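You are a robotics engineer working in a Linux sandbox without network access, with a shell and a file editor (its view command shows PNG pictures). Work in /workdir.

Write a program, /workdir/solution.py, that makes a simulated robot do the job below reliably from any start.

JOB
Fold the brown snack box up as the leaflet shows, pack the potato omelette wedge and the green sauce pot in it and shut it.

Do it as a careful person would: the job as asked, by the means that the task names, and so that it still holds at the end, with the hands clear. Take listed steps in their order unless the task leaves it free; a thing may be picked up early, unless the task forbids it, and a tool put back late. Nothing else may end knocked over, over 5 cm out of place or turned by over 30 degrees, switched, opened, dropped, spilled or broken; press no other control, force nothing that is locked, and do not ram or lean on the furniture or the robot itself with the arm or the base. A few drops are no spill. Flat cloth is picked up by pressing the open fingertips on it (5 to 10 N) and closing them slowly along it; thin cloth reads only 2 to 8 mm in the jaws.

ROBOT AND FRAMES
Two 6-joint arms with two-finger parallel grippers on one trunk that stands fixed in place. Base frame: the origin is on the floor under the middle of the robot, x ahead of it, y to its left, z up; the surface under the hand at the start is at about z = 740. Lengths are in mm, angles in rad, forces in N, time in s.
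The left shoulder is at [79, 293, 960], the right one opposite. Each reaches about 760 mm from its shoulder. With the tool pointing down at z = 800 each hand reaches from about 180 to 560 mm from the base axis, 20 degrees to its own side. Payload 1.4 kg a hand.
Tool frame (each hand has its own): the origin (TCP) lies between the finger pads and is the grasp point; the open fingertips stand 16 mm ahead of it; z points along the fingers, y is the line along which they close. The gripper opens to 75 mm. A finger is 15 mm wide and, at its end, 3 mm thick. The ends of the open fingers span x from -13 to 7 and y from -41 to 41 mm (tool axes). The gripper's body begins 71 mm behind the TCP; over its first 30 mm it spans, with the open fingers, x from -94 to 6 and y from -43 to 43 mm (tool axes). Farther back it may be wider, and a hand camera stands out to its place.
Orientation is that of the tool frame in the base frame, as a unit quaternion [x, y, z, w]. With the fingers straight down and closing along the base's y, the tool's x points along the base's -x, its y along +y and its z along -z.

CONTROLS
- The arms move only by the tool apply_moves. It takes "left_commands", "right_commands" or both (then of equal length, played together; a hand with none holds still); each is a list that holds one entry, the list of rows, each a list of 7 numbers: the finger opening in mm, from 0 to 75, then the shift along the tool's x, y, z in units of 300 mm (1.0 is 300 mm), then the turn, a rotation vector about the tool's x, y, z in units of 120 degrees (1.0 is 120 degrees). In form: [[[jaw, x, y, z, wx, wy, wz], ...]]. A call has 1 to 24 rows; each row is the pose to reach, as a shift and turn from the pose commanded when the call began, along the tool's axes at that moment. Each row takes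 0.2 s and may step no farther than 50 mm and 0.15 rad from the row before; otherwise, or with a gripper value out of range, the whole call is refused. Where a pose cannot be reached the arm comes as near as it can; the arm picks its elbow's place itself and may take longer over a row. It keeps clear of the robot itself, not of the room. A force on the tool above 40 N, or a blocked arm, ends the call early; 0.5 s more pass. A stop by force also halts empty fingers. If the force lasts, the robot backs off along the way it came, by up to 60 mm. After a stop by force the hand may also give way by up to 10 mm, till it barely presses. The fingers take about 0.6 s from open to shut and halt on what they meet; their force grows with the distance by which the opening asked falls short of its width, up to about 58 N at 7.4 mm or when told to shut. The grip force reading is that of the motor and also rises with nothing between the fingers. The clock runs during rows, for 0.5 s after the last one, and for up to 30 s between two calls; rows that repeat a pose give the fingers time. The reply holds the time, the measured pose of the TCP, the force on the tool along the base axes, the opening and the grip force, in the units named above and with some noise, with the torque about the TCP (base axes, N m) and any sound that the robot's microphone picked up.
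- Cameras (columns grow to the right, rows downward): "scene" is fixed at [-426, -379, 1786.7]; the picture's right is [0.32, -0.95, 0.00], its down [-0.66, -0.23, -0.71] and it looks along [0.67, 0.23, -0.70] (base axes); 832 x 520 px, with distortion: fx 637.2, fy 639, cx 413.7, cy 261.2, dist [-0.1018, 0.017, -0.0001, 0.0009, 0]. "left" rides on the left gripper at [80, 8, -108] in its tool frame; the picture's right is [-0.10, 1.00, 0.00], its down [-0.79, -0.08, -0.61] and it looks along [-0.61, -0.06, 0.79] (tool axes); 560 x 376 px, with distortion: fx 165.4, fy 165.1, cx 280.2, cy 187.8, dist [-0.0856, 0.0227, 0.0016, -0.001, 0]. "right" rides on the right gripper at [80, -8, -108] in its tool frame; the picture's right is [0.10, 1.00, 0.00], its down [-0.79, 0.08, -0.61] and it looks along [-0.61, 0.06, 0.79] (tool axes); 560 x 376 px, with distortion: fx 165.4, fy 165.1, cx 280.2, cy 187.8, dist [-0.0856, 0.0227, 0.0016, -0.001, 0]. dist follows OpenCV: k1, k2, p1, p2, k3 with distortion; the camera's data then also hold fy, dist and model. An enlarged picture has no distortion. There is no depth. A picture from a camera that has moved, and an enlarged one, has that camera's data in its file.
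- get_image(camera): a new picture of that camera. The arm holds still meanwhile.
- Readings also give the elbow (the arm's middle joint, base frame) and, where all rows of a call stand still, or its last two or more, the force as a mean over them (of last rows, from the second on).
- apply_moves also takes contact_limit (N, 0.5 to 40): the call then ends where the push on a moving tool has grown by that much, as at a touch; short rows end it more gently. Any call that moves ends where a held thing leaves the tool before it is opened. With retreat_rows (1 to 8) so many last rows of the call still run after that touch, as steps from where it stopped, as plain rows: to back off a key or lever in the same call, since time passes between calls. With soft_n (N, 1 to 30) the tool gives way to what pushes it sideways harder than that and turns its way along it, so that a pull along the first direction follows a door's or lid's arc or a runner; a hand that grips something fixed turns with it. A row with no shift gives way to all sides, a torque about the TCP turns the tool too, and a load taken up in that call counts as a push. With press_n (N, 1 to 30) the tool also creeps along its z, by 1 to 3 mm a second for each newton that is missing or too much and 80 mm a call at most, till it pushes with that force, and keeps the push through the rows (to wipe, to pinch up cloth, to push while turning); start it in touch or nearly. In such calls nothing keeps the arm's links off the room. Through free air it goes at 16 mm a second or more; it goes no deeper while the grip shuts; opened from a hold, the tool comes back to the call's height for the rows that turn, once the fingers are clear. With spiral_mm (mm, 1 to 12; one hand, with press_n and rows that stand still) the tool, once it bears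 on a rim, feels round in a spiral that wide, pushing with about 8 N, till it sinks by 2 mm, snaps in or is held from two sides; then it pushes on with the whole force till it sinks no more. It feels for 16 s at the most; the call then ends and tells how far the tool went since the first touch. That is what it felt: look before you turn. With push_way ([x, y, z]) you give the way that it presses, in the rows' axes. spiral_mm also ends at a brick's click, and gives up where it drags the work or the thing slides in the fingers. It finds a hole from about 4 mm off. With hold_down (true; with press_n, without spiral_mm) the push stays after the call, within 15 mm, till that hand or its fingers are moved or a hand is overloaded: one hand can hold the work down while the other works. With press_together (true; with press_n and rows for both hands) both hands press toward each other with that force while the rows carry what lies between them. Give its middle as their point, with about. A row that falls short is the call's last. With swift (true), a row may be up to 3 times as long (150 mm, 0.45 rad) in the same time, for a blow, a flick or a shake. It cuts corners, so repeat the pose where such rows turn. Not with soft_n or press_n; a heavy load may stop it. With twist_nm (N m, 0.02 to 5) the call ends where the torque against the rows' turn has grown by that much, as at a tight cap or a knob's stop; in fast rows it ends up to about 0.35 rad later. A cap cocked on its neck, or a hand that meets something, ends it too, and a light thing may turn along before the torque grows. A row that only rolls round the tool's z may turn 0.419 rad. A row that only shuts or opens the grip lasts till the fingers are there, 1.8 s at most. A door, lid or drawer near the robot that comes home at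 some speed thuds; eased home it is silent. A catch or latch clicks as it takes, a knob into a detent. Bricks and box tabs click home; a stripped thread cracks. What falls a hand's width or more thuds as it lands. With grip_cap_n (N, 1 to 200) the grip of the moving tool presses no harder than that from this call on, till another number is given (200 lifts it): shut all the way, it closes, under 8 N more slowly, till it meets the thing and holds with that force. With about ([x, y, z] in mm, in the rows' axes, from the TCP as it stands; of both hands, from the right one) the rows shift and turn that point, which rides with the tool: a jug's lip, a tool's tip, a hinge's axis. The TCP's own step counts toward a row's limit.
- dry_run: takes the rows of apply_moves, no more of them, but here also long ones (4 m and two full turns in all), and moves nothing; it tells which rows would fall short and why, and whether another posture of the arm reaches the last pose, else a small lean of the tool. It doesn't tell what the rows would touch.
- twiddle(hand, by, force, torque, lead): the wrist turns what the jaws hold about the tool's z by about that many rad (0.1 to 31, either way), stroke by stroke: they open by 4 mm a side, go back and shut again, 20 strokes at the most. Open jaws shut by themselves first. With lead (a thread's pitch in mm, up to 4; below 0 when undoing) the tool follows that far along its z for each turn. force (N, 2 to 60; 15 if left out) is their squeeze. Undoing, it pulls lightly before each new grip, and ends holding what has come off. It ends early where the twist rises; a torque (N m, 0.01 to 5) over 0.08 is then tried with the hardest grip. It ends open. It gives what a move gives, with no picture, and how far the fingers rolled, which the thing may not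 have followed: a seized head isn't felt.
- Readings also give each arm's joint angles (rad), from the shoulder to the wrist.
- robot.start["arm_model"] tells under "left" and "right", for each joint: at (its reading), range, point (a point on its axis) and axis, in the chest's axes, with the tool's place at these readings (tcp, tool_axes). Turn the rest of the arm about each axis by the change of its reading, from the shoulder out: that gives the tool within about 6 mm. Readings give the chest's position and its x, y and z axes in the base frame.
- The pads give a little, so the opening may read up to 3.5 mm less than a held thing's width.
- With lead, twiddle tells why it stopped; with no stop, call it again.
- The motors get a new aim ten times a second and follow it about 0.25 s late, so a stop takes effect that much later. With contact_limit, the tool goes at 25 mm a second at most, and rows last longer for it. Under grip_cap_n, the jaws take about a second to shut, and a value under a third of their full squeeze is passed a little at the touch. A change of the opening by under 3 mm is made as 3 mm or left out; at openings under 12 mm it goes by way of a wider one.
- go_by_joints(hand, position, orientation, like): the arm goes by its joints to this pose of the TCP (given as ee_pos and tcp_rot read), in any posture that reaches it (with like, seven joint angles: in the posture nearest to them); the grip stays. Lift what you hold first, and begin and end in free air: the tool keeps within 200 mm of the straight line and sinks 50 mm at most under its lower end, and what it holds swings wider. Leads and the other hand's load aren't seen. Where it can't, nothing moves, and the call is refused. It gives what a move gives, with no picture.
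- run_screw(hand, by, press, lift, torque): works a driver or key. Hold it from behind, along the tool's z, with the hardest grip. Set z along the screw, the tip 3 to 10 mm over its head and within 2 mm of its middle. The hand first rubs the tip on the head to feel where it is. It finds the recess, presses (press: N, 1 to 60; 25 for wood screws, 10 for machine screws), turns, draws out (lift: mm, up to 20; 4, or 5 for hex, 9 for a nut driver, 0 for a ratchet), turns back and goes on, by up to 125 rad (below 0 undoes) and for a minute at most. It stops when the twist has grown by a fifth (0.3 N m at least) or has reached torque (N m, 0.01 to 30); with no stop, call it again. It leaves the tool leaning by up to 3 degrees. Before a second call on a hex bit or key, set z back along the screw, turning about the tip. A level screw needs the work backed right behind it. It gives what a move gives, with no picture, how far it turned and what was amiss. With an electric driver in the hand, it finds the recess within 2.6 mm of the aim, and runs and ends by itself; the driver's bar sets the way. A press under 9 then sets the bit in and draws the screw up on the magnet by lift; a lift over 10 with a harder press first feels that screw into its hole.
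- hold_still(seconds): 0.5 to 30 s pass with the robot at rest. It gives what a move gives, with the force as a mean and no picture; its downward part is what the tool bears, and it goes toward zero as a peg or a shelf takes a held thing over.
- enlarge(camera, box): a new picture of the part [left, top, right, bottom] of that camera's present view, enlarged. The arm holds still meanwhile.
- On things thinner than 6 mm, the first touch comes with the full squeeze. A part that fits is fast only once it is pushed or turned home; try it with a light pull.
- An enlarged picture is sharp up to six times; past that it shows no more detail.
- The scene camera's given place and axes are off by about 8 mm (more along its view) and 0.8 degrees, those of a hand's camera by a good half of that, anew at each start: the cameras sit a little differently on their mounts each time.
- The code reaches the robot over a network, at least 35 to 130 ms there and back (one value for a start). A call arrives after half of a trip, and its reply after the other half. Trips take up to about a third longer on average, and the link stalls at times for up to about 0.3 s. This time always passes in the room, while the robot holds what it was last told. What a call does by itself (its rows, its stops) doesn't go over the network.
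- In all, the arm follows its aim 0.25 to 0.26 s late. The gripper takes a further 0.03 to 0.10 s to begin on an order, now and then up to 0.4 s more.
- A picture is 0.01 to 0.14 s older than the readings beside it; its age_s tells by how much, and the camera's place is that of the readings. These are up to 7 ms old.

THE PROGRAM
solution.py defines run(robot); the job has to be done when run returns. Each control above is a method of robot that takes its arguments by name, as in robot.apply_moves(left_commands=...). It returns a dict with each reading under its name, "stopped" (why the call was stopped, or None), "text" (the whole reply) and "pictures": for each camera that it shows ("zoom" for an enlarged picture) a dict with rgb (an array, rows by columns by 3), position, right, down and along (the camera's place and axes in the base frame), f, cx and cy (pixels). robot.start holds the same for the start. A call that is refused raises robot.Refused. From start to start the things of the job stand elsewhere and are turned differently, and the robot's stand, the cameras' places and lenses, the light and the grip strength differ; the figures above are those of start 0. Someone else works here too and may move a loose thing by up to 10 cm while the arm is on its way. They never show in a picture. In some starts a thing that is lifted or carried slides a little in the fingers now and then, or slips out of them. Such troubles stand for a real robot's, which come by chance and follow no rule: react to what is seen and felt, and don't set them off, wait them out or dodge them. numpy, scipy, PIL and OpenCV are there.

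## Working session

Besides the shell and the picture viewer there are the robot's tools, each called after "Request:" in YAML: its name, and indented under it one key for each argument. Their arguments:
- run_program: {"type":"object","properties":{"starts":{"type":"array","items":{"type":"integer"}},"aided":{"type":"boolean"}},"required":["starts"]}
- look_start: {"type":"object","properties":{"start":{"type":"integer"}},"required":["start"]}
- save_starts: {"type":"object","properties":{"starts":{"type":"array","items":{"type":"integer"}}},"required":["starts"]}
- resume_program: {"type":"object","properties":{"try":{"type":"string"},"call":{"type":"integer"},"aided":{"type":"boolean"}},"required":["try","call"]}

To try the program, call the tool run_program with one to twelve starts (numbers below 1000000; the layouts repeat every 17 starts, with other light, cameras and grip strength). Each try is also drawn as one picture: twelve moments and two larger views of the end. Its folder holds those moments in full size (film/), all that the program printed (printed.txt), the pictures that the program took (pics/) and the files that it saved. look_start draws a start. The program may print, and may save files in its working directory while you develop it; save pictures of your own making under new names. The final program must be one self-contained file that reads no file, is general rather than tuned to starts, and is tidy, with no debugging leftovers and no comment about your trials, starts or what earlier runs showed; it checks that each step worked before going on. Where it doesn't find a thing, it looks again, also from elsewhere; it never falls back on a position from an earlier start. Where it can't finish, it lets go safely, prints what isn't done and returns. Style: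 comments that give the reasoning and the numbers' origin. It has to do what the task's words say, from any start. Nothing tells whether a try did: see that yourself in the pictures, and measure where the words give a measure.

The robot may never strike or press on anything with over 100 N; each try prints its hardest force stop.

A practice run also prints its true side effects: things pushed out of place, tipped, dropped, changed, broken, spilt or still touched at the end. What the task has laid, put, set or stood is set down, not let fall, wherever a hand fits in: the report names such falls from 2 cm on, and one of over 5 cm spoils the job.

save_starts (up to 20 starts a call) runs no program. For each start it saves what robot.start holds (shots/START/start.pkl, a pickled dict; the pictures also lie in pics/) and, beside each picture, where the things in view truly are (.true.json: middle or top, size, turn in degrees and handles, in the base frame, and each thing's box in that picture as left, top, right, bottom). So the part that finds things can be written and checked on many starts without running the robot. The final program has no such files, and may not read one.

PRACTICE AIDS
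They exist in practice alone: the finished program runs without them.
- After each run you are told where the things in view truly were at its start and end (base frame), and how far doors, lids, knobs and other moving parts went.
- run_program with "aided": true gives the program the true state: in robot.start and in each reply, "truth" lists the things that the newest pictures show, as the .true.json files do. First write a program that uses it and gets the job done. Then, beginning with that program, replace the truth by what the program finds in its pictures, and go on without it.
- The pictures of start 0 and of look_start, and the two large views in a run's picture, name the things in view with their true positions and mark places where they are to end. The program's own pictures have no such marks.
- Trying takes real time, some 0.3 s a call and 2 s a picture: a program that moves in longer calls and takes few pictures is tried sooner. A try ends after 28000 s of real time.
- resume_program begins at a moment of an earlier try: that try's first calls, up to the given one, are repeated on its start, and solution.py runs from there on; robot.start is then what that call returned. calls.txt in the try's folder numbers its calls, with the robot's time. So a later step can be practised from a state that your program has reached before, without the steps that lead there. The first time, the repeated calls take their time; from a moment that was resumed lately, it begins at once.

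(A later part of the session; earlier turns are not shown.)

```bash
cd /workdir/src; sed -n 118,408p d_eyes.py
```

```text
    The score is 1 where all of the pattern is seen and agrees.
    """
    rim = math.ceil(norm(pattern[:, :2]).max() / cell)
    grid = table_grid(middle, cell * (reach // cell + rim), cell)
    levels = {z: agreement(views, gauge, grid + z * UP) for z in np.unique(pattern[:, 2])}
    best = None, -1
    for yaw in yaws:
        score = 0
        for z, level in levels.items():
            own, kernel = pattern[pattern[:, 2] == z], np.zeros((2 * rim + 1,) * 2, 'f4')
            np.add.at(kernel, tuple(np.rint(own[:, :3] @ turn(z=yaw)[:2].T / cell).astype(int).T + rim), own[:, 3])
            score = score + cv2.matchTemplate(level, kernel, cv2.TM_CCORR) / abs(pattern[:, 3]).sum()
        score = cv2.GaussianBlur(score, (3, 3), .7)
        if score.max() > best[1]:
            peak = np.add(np.unravel_index(score.argmax(), score.shape), rim)
            best = on_table(*grid[tuple(peak)][:2], yaw), score.max()
    return best


def outline_pattern(polygons, z, band, cell):
    """A pattern that asks for the colour inside the polygons and against it in a band around them."""
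    half = math.ceil((max(abs(p[:, :2]).max() for p in polygons) + band) / cell) + 1
    inside = np.zeros((2 * half + 1,) * 2, 'u1')
    for polygon in polygons:
        cv2.fillPoly(inside, [np.rint((polygon[:, 1::-1] / cell + half) * 16).astype(int)], 1, shift=4)
    outside = (cv2.distanceTransform(1 - inside, cv2.DIST_L2, 5) * cell <= band) & (inside == 0)
    cells = np.argwhere(inside | outside)
    return np.c_[(cells - half) * cell, np.full(len(cells), z), 2.0 * inside[tuple(cells.T)] - 1]


def box_pattern(angles):
    """Points all over the panels, at heights rounded to 20 mm."""
    points, frames = [], panel_frames(angles)
    for name, corners in OUTLINES.items():
        grid = np.meshgrid(*(np.arange(low + 4, high, 10) for low, high in zip(corners.min(0), corners.max(0))), [0])
        points.append(apply(frames[name], np.stack(grid, -1).reshape(-1, 3)))
    x, y, z = np.concatenate(points).T
    return np.c_[x, y, 20 * np.round(z / 20), np.ones(len(x))]


# ------------------------------------------------------------------ the box's edges in a picture

def edge_points(spacing=5):
    """Points along all outlines: panel, the crease that they lie on (0 for a cut edge), x, y, direction."""
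    points = []
    for index, (name, corners) in enumerate(OUTLINES.items()):
        own = [k for k, other in enumerate(NAMES) if k and name in (other, PANELS[other][0])]
        for a, b in zip(corners, np.roll(corners, -1, 0)):
            for along in np.linspace(3, norm(b - a) - 3, int(norm(b - a) / spacing)) if norm(b - a) > 12 else ():
                p = a + unit(b - a) * along
                crease = [k for k in own if abs(np.dot(p - PANELS[NAMES[k]][1], PANELS[NAMES[k]][2])) < .1]
                tab = 2 * (p[1] > 188 and 27 < abs(p[0]) < 62)  # the inner wall's two tabs stand out by 2
                points.append((index, max(crease, default=0), p[0], p[1] + tab, *unit(b - a)))
    return np.array(points)


EDGES = edge_points()
EDGE_PANEL, EDGE_CREASE = EDGES[:, :2].astype(int).T


def folded(frames, panels, points):
    return apply(np.array(list(frames.values()))[panels], points[:, None])[:, 0]


def panel_hits(frames, eye, points):
    """For each panel, how far along the line from the eye (0) to each point (1) it is met; inf for a miss."""
    hits = np.full((len(frames), len(points)), np.inf)
    for k, (name, frame) in enumerate(frames.items()):
        start = apply(inv(frame), eye)
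        rays = apply(inv(frame), points) - start
        part = (CARD / 2 - start[2]) / (rays[:, 2] + 1e-9)
        offsets = (start[:2] + part[:, None] * rays[:, :2])[:, None] - OUTLINES[name]
        sides = np.roll(OUTLINES[name], -1, 0) - OUTLINES[name]
        inside = (sides[:, 0] * offsets[..., 1] >= sides[:, 1] * offsets[..., 0]).all(1) & (part > 0)
        hits[k, inside] = part[inside]
    return hits


def silhouette(view, box, angles):
    """The edge points with no card before or behind them: panel, place on the blank, pixel, outward normal."""
    frames, to_camera = panel_frames(angles), inv(view.camera()) @ box
    eye, R = inv(to_camera)[:3, 3], np.array(list(frames.values()))[EDGE_PANEL, :3, :3]
    blank = np.c_[EDGES[:, 2:4], np.full(len(EDGES), CARD / 2)]
    P, along, face = folded(frames, EDGE_PANEL, blank), (R[..., :2] @ EDGES[:, 4:, None])[..., 0], R[..., 2]
    outward, side, reach = np.cross(along, face), unit(np.cross(along, P - eye)), norm(P - eye)
    facing = (side * outward).sum(1)
    side *= np.sign(facing)[:, None]
    blank[:, 2] += np.sign((side * face).sum(1)) * CARD / 2  # of the card's two faces, the one that shows outermost
    local = apply(to_camera, folded(frames, EDGE_PANEL, blank))
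    pixels = view.pixels(local)
    normals = unit((view.pixels(local + along @ to_camera[:3, :3].T) - pixels)[:, ::-1] * [1, -1])
    normals *= np.sign(((view.pixels(local + side @ to_camera[:3, :3].T) - pixels) * normals).sum(1))[:, None]
    bend = np.abs([99] + [angles[name] for name in CREASES])[EDGE_CREASE]
    use = np.flatnonzero((local[:, 2] > 15) & view.within(pixels, 4) & (abs(facing) > .1) & (bend > 25))
    beyond = P[use] + side[use] * np.maximum(2.5, 3 * reach[use] / view.focal[0])[:, None]
    hits = panel_hits(frames, eye, np.r_[beyond, P[use] + side[use] * 1.2]).min(0).reshape(2, -1)
    use = use[np.isinf(hits).all(0) & view.unhidden(apply(box, P[use]))]
    return EDGE_PANEL[use], blank[use], pixels[use], normals[use]


def find_edges(view, pixels, normals, reach):
    """Search along each normal for the step from card to something less yellow: its offset, and if found."""
    steps = np.arange(-reach - 4, reach + 5.0)
    line = pixels[:, None] + steps[:, None] * normals[:, None]
    C = sum(view.read(line + k * normals[:, None, ::-1] * [1, -1]) for k in range(-2, 3)) / 5 - view.arm.card
    inner, outer = (C[:, :-8] + C[:, 1:-7] + C[:, 2:-6]) / 3, (C[:, 6:-2] + C[:, 7:-1] + C[:, 8:]) / 3
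    drop = inner[..., 0] - outer[..., 0]
    # The table is 0.1 less yellow than the card; the robot's black parts are told by their darkness.
    good = (drop > .045) & (abs(inner[..., 0] - .03) < .1) & (inner[..., 2] > -1.2) & (outer[..., 2] > inner[..., 2] - .9)
    strength = good * view.within(line[:, 4:-4]) * np.minimum(drop, .2) * (1 - .4 * (steps[4:-4] / reach) ** 2)
    rows, peak = np.arange(len(C)), strength.argmax(1)
    # Sub-pixel place: how much of the window around the peak has the card's colour.
    profile = (C[rows[:, None], peak[:, None] + np.arange(9)] * ((inner - outer)[rows, peak] * [1, 2, 0])[:, None]).sum(-1)
    low, high = profile[:, 7:].mean(1, keepdims=True), profile[:, :2].mean(1, keepdims=True)
    share = np.clip((profile[:, 1:8] - low) / (high - low + 1e-9), -.2, 1.2)
    return steps[4:-4][peak] + share.sum(1) - 3.5, strength[rows, peak] > 0


# The filter's state: both arms' errors, the box's x, y and yaw, and the creases' angles.
ARM_PART, BOX_PART, ANGLE_PART = (np.arange(18), np.arange(18, 36)), np.arange(36, 39), np.arange(39, 49)
FOUND = .3  # a pattern scores 0.5 to 0.9 on its thing and up to about 0.2 elsewhere
JITTER = np.array([.3] * 3 + [.0012] * 3)  # what the arm model misses at each picture: mm and rad


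class Eyes(Planner):
    """Keeps the estimates of the arms, the box and the things up to date from pictures."""

    def __init__(self, robot):
        super().__init__(robot)
        self.spread = np.diag(np.r_[ERROR_SPREAD, ERROR_SPREAD, [30, 30, 6], [.01] * 10] ** 2)

    def snap(self, arm):
        arm.view = View(self.robot.get_image(camera=arm.name)['pictures'][arm.name], arm, self.other(arm))
        return arm.view

    def state(self):
        return np.r_[self.arms[0].errors, self.arms[1].errors, flat(self.box), [self.angles[n] for n in CREASES]]

    def set_state(self, x):
        for arm, part in zip(self.arms, ARM_PART):
            before = arm.real(arm.q_aim)[0]
            arm.errors = x[part]
            arm.aim = arm.real(arm.q_aim)[0] @ inv(before) @ arm.aim
        self.box, self.angles = on_table(*x[BOX_PART]), dict(zip(CREASES, x[ANGLE_PART]))

    def doubt(self, part, spread):
        self.spread[part, part] += np.square(spread)

    def expect(self, **creases):
        self.angles = {**self.angles, **creases}

    def fit(self, view, reaches=(14, 8, 4, 3)):
        """One iterated Kalman update from the box's silhouette; gives the edges that agree and those looked for."""
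        start, x = np.r_[self.state(), np.zeros(6)], np.r_[self.state(), np.zeros(6)]
        prior = np.diag(np.r_[np.zeros(49), JITTER ** -2.0])
        prior[:49, :49] = np.linalg.inv(self.spread)
        own = ARM_PART[view.arm is self.arms[1]]

        def camera(x):
            return small(x[49:]) @ inv(view.camera(x[own])) @ on_table(*x[BOX_PART])

        def points(x):
            return folded(panel_frames(dict(zip(CREASES, x[ANGLE_PART]))), panels, blank)

        def misses(to_camera, P):
            return ((view.pixels(apply(to_camera, P)) - seen) * normals).sum(1)

        for reach in reaches:
            panels, blank, pixels, normals = silhouette(view, view.camera() @ camera(x), dict(zip(CREASES, x[ANGLE_PART])))
            sought = len(panels)
            if sought < 8:
                return 0, sought
            offsets, found = find_edges(view, pixels, normals, reach)
            panels, blank, normals = panels[found], blank[found], normals[found]
            seen, to_camera, P = pixels[found] + offsets[found, None] * normals, camera(x), points(x)
            miss, J = misses(to_camera, P), np.zeros((len(P), len(x)))
            for k in np.r_[own, 36:55]:
                moved = x + 1e-5 * (np.arange(len(x)) == k)
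                J[:, k] = ((misses(to_camera, points(moved)) if k in ANGLE_PART else misses(camera(moved), P)) - miss) / 1e-5
            step = np.zeros(len(x))
            for scale in reach / 2 / 1.5 ** np.arange(4) + .2:
                # An edge point is good to about 1 px; those far beyond the shrinking scale lose their say.
                weight = 1 / (1 + ((miss + J @ step) / scale) ** 2) ** 2
                information = J.T @ (J * weight[:, None]) + prior
                step = -np.linalg.solve(information, J.T @ (weight * miss) + prior @ (x - start))
            x += step
        self.set_state(x[:49])
        self.spread = np.linalg.inv(information)[:49, :49]
        return (abs(miss + J @ step) < 1.2).sum(), sought

    def telling(self, view, names):
        """The information (per square degree) that the silhouette in a view would give on these creases.

        The box's place in the picture counts as unknown to 2 mm, and ten neighbouring points as one.
        """
        panels, blank, pixels, normals = silhouette(view, self.box, self.angles)
        count, to_camera = len(names), inv(view.camera()) @ self.box
        if len(panels) < 8:
            return np.zeros((count, count))
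        moved = [folded(panel_frames({**self.angles, name: self.angles[name] + 1}), panels, blank) for name in names]
        moved += [folded(panel_frames(self.angles), panels, blank) + way for way in np.eye(3)]
        J = ((view.pixels(apply(to_camera, moved)) - pixels) * normals).sum(-1)[:, view.within(pixels, 20)]
        spread = np.linalg.inv(J @ J.T / 10 + np.diag([1e-4] * count + [.25] * 3))
        return np.linalg.inv(spread[:count, :count])

    def find_blank(self, views):
        # Each camera has its own colour cast, so all colours are taken relative to the card's. The blank
        # covers about a fifth of the table in front of the robot and is the yellowest large thing there.
        for arm in self.arms:
            samples = [view.sample(table_grid((450, 0), 280, 8)) for view in views if view.arm is arm]
            colours = np.concatenate([colours[seen] for colours, seen in samples])
            ranks = np.argsort(colours[:, 0])[int(.87 * len(colours)):int(.95 * len(colours))]
            arm.card = np.median(colours[ranks], 0)
        pattern = outline_pattern(list(OUTLINES.values()), 0, 0, 8)
        self.box, score = match(views, by_colour(like_card), pattern, (400, -80), 320, 8, range(0, 360, 5))
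        return score

    def find_leaflet(self, views):
        """By its three rows of three drawings; w is the height along the leaning sheet."""
        pattern = [(u + du, .452 * w + dy, .892 * w, weight) for w in (50, 140, 222) for dy in (-5, 5)
                   for columns, spots, weight in (((-135, 0, 133), (-16, -8, 0, 8, 16), 1), ((-200, -68, 66, 198), (-6, 6), -1))
                   for u in columns for du in spots]
        pattern += [(u + du, .452 * w, .892 * w, -1) for w in (7, 98, 275) for u in (-135, 0, 133) for du in (-16, -8, 0, 8, 16)]
        leaflet, score = match(views, by_colour(like_drawing), np.array(pattern), (620, -200), 420, 7, range(-200, 20, 3))
        self.leaflet = leaflet if score > FOUND else None
        return score

    def find_table_edge(self, views):
        """The straight line near the box with most of the red floor just before it and least just behind it."""
        grid = table_grid(self.box[:3, 3], 360, 4)
        floor, best = np.maximum(agreement(views, by_colour(like_floor), grid), 0).ravel(), -1
        for angle in range(-70, 71):
            inward = np.array([cosd(angle), sind(angle)])
            counts, depths = np.histogram((grid[..., :2] @ inward).ravel(), inward @ self.box[:2, 3] + np.arange(-400, 40, 4), weights=floor)
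            step = np.correlate(counts, [1] * 5 + [-1] * 5)
            if step.max() > best:
                best, self.edge = step.max(), (inward, depths[step.argmax() + 5])

    def wedge_gauge(self, view, points):
        """The wedge's top is told by its brightness. In shade it is as dark as its sides; there a point counts if both
        ends of the upright through it have the wedge's colour, unless the box is behind, whose shaded card has it too.
        """
        lit, seen = by_colour(like_lit_wedge)(view, points)
        shaded = np.min([by_colour(like_wedge)(view, points - z * UP)[0] for z in (0, HEIGHT['wedge'] - 3)], 0)
        eye, local = (inv(self.box) @ view.camera())[:3, 3], apply(inv(self.box), points).reshape(-1, 3)
        hits = panel_hits(panel_frames(self.angles), eye, local).min(0).reshape(lit.shape)
        return np.where(np.isinf(hits), np.maximum(lit, shaded), lit), seen & (hits > 1)

    def find_thing(self, name, views, middle, reach, base=0):
        """Look for the pot by its green label or for the wedge; base is the height that it stands on."""
        gauge, yaws, size = (by_colour(like_pot), [0], .8) if name == 'pot' else (self.wedge_gauge, range(0, 360, 3), .95)
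        cell = 4 if reach > 150 else 1.5
        pattern = outline_pattern([FOOTPRINT[name] * size], base + HEIGHT[name], 8, cell)
        place, score = match(views, gauge, pattern, middle, reach, cell, yaws)
        self.things.pop(name, None)
        if score > FOUND:
            self.things[name] = shift(place, base * UP)
        return score

    def follow(self, views, shifted=1):
        """Fit the box to new pictures; if its edges are not where they were, search around for it."""
        views = sorted(views, key=lambda view: -len(silhouette(view, self.box, self.angles)[0]))
        self.doubt(BOX_PART, np.multiply([2, 2, .5], shifted))
        before = self.state(), self.spread
        agree, sought = np.sum([self.fit(view) for view in views], 0)
        if agree < .75 * sought:
            first = self.state(), self.spread
            self.set_state(before[0])
            self.spread = before[1].copy()
            self.doubt(BOX_PART, [15, 15, 5])
            x, y, yaw = flat(self.box)
            self.box = match(views, by_colour(like_card), box_pattern(self.angles), (x, y), 130, 8, yaw + np.arange(-40, 41, 5))[0]
            second = np.sum([self.fit(view, (22, 14, 8, 4, 3)) for view in views], 0)
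            if second[0] > 1.15 * agree + 5:
                return second
            self.set_state(first[0])
            self.spread = first[1]
        return agree, sought

    def scan(self, views, name, low, high):
        """Try a crease at all angles in a range, and keep the one whose outline is best borne out."""
        def support(angle):
            total = 0
            for view in views:
                _, _, pixels, normals = silhouette(view, self.box, {**self.angles, name: angle})
                if len(pixels):
                    offsets, found = find_edges(view, pixels, normals, 5)
                    total += (found * 1.6 / (1 + (offsets / 3) ** 2) - .6).sum()
            return total - .02 * abs(angle - self.angles[name])

        self.angles[name] = max(np.arange(low, high + 1, 4.0), key=support)
```

```bash
cd /workdir; cat runs/056_start{17,21,25,27}/log.txt | grep ' see ' | python3 -c "
import sys,re
R=[(int(a)/max(int(b),1),a,b,l[:60]) for l in sys.stdin for a,b in re.findall(r' (\d+)/(\d+) \[',l)[:1]]
R.sort(); [print(r) for r in R[:8]]; print(len(R))"; grep -v 'withdraw\|let_up' runs/056_start23/log.txt | cut -c1-160 | sed 's/\.\( \|\]\)/\1/g; s/  */ /g' | sed -n '38,120p'
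```

```text
(0.0, '0', '0', '  97 see [] 1 0/0 [ 393.9 -251.   -48.1] [398 -252 -48 t0]  ')
(0.19047619047619047, '4', '21', '  82 see [] 1 4/21 [ 393.9 -251.   -48.1] [398 -252 -48 t0] ')
(0.4065934065934066, '37', '91', '  309 see [] 1 37/91 [ 372.2 -153.   -31.4] [388 -154 -31 t0')
(0.49748743718592964, '99', '199', '  324 see [] 1 99/199 [ 392.4 -182.6  -19.7] [397 -185 -20 t')
(0.5494505494505495, '100', '182', '  430 see [] 1 100/182 [423.4 -91.4 -19.4] [427 -91 -19 t0] ')
(0.5636363636363636, '62', '110', '  328 see [] 1 62/110 [ 393.1 -181.9  -20. ] [398 -183 -20 t')
(0.6398305084745762, '151', '236', '  325 see [] 1 151/236 [418.2 -62.2 -19.9] [423 -63 -20 t0] ')
(0.6573705179282868, '165', '251', '  330 see [] 1 165/251 [ 373.2 -152.9  -32. ] [389 -154 -31 ')
310
 85 slide r [ -1 -93 -1] err [ 2 0 -2] jaw 70 | [383 -102 -11 t0]
 89 see [] 1 115/115 [374.4 -99.4 -10.8] [383 -102 -11 t0] 
 91 see [] 1 151/164 [374.8 -98.8 -10.8] [383 -102 -11 t0] 
 92 press r [ -3 -93 -2] err [-3 0 -4] jaw 70 | [383 -102 -11 t0]
 94 slide r [ -5 -86 -2] err [-8 -3 -3] jaw 70 | [366 -109 0 t0]
 95 slide r [ -1 -93 -0] err [ 2 -0 -2] jaw 70 | [366 -109 0 t0]
 99 see [] 1 103/103 [ 357.8 -107 -0.2] [366 -109 0 t0] 
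 101 see [] 1 151/164 [ 358 -106.4 -0.2] [366 -109 0 t0] 
 102 press r [ -4 -93 -2] err [-4 0 -3] jaw 70 | [366 -109 0 t0]
 104 slide r [ -8 -79 -2] err [-13 -5 -4] jaw 70 | [348 -117 8 t0]
 105 slide r [ -2 -94 -0] err [ 2 -1 -2] jaw 70 | [348 -117 8 t0]
 109 see [] 1 88/88 [ 339.1 -114.3 8.1] [348 -117 8 t0] 
 RECOVER
 124 see [] 6 1255/1271 [ 339.5 -113 8.1] [348 -117 8 t0] 
 124 wedge 0.57 [712 76 -57] (array([724., 82., 752]), -63)
 124 pot 0.65 [680 -60 0] (array([688., -61., 752]), -23)
== 124 t245 lift inner | | true 
 126 see [] 1 150/164 [ 339.6 -113.3 8.1] [348 -117 8 t0] 
 127 press r [ -4 -93 -2] err [-4 -0 -3] jaw 70 | [348 -117 8 t0]
 130 slide r [-20 -67 -2] err [-8 -1 -3] jaw 70 | [325 -116 12 t0]
 131 slide r [ -2 -93 -1] err [ 2 -0 -2] jaw 70 | [325 -116 12 t0]
 135 see [] 1 78/78 [ 315.9 -113.5 12 ] [325 -116 12 t0] 
 137 see [] 1 151/164 [ 316.2 -113 12.1] [325 -116 12 t0] 
 138 press r [ -4 -92 -1] err [-4 1 -3] jaw 70 | [325 -116 12 t0]
 141 slide r [-11 -73 -1] err [-17 -3 -2] jaw 70 | [294 -139 28 t0]
 142 slide r [ -3 -93 -0] err [ 1 -1 -2] jaw 70 | [294 -139 28 t0]
 146 see [] 1 31/45 [ 226.2 -126.6 -60.9] [294 -139 28 t0] 
 plan right room 13 cpu 1 z[ 0 -0 -1]x[-1 0 -0]
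 148 see [] 1 36/128 [ 229.2 -127.6 -59.5] [294 -139 28 t0] 
 149 press r [ 0 149 -1] err [ 0 -5 -2] jaw 75 | [294 -139 28 t0]
 150 lift r [ -0 160 -3] err [-0 6 -3] jaw 46 | [292 -140 27 t0]
 151 lift r [ 0 158 -3] err [ 0 -2 -5] jaw 44 | [292 -140 27 t0]
 ! 153 right hand out of reach, approached as far as the arm can: row 2 (row 2: the arm would meet the robot's body; short by 14.0 mm and 0.017 rad)
 RECOVER
 ! 154 right hand out of reach, approached as far as the arm can: row 1 (row 1: the arm would meet the robot's body; short by 6.0 mm and 0.017 rad)
 RECOVER
 ! 155 right hand out of reach, approached as far as the arm can: row 1 (row 1: the arm would meet the robot's body; short by 3.0 mm and 0.017 rad)
 RECOVER
 ! 156 right hand out of reach, approached as far as the arm can: row 1 (row 1: the arm would meet the robot's body; short by 4.0 mm and 0.017 rad)
 RECOVER
 157 let_go r [ -1 150 12] err [0 4 1] jaw 74 | [283 -147 27 t0]
 174 see [] 6 180/457 [ 156.8 -223.1 -56.3] [206 -210 30 t0] 
 174 wedge 0.59 [712 76 -57] (array([724., 82., 752]), -63)
 174 pot 0.65 [680 -60 0] (array([688., -61., 752]), -23)
 174 see ['inner'] 6 180/457 [ 156.7 -223.2 -56.4] [206 -210 30 t0] 
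 178 see ['inner'] 2 98/188 [ 155.4 -209.7 -59.6] [206 -210 30 t0] {'inner': '-8/-0'} 
== 178 t355 lift inner | inner=-8 | true 
 180 see [] 1 43/75 [ 155.8 -211.7 -59.5] [206 -210 30 t0] {'inner': '-8/-0'} 
 181 press r [29 89 -1] err [-1 -4 -3] jaw 70 | [206 -210 30 t0]
 182 slide r [ 4 219 -1] err [ 7 -8 -3] jaw 70 | [296 -142 41 t0]
 183 slide r [29 87 -1] err [-0 -2 -2] jaw 70 | [296 -142 41 t0]
 187 see [] 1 40/45 [ 244.9 -154.6 -48.9] [296 -142 41 t0] {'inner': '-8/-0'} 
 plan right room 13 cpu 1 z[ 0 -0 -1]x[-1 0 -0]
 189 see [] 1 34/135 [ 241.7 -152.3 -50.2] [296 -142 41 t0] {'inner': '-8/-0'} 
 190 press r [ -1 151 -3] err [-1 -3 -4] jaw 75 | [296 -142 41 t0]
 191 lift r [ -1 154 -3] err [-1 -1 -4] jaw 63 | [297 -141 41 t0]
 192 lift r [ -2 151 -2] err [-2 -2 -5] jaw 63 | wall+=4 [297 -141 41 t0]
 ! 194 right hand out of reach, approached as far as the arm can: row 2 (row 2: the arm would meet the robot's body; short by 16.0 mm and 0.035 rad)
 RECOVER
 195 let_go r [ -2 131 10] err [-0 6 4] jaw 57 | wall+=1 [287 -154 41 t0]
 212 see [] 6 140/470 [ 166.5 -204.8 -43.1] [228 -199 42 t0] {'inner': '-9/-0'} 
 212 wedge 0.61 [712 76 -57] (array([724., 82., 752]), -63)
 212 pot 0.66 [680 -60 0] (array([688., -61., 752]), -23)
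 212 see ['inner'] 6 195/501 [ 179.1 -207.3 -47.4] [228 -199 42 t0] {'inner': '16/-0'} 
 216 see ['inner'] 2 131/317 [ 178.9 -206.5 -47.1] [228 -199 42 t0] {'inner': '8/-0'} 
== 216 t428 lift wall+ | inner=8 | true wall+=2
 219 see [] 1 25/81 [ 179.4 -205.6 -48.2] [228 -199 42 t0] {'inner': '9/-0'} 
 220 press r [110 -3 -0] err [-2 -3 -2] jaw 70 | [228 -199 42 t0]
 222 slide r [120 290 -2] err [ 1 1 -4] jaw 70 | [419 -35 66 t0]
 223 slide r [108 -3 -2] err [-1 -1 -3] jaw 70 | [419 -35 66 t0]
 227 see [] 1 39/121 [365.4 -65 -19 ] [419 -35 66 t0] {'inner': '9/-0'} 
 plan right room 15 cpu 1 z[-0 0 -1]x[ 0 -1 -0]
 229 see [] 1 38/169 [384.7 -41.4 -25.4] [419 -35 66 t0] {'inner': '9/-0'} 
 RECOVER
 230 let_go r [102 -13 78] err [1 5 2] jaw 75 | [419 -35 66 t0]
 246 see [] 6 229/1346 [383.7 -41.8 -25.1] [419 -35 66 t0] {'inner': '9/-0'} 
 246 wedge 0.56 [712 76 -57] (array([724., 82., 752]), -63)
 246 pot 0.67 [680 -56 0] (array([691., -58., 752]), -24)
== 246 t479 lift wall+ | inner=9 | true wall+=2
 plan right room 15 cpu 0 z[-0 0 -1]x[ 0 -1 -0]
 248 see [] 1 39/170 [385 -41.1 -25.2] [419 -35 66 t0] {'inner': '9/-0'} 
 249 press r [107 -25 -3] err [-2 0 -4] jaw 75 | [419 -35 66 t0]
 250 lift r [112 -25 -3] err [ 4 0 -4] jaw 57 | [417 -34 66 t0]
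```

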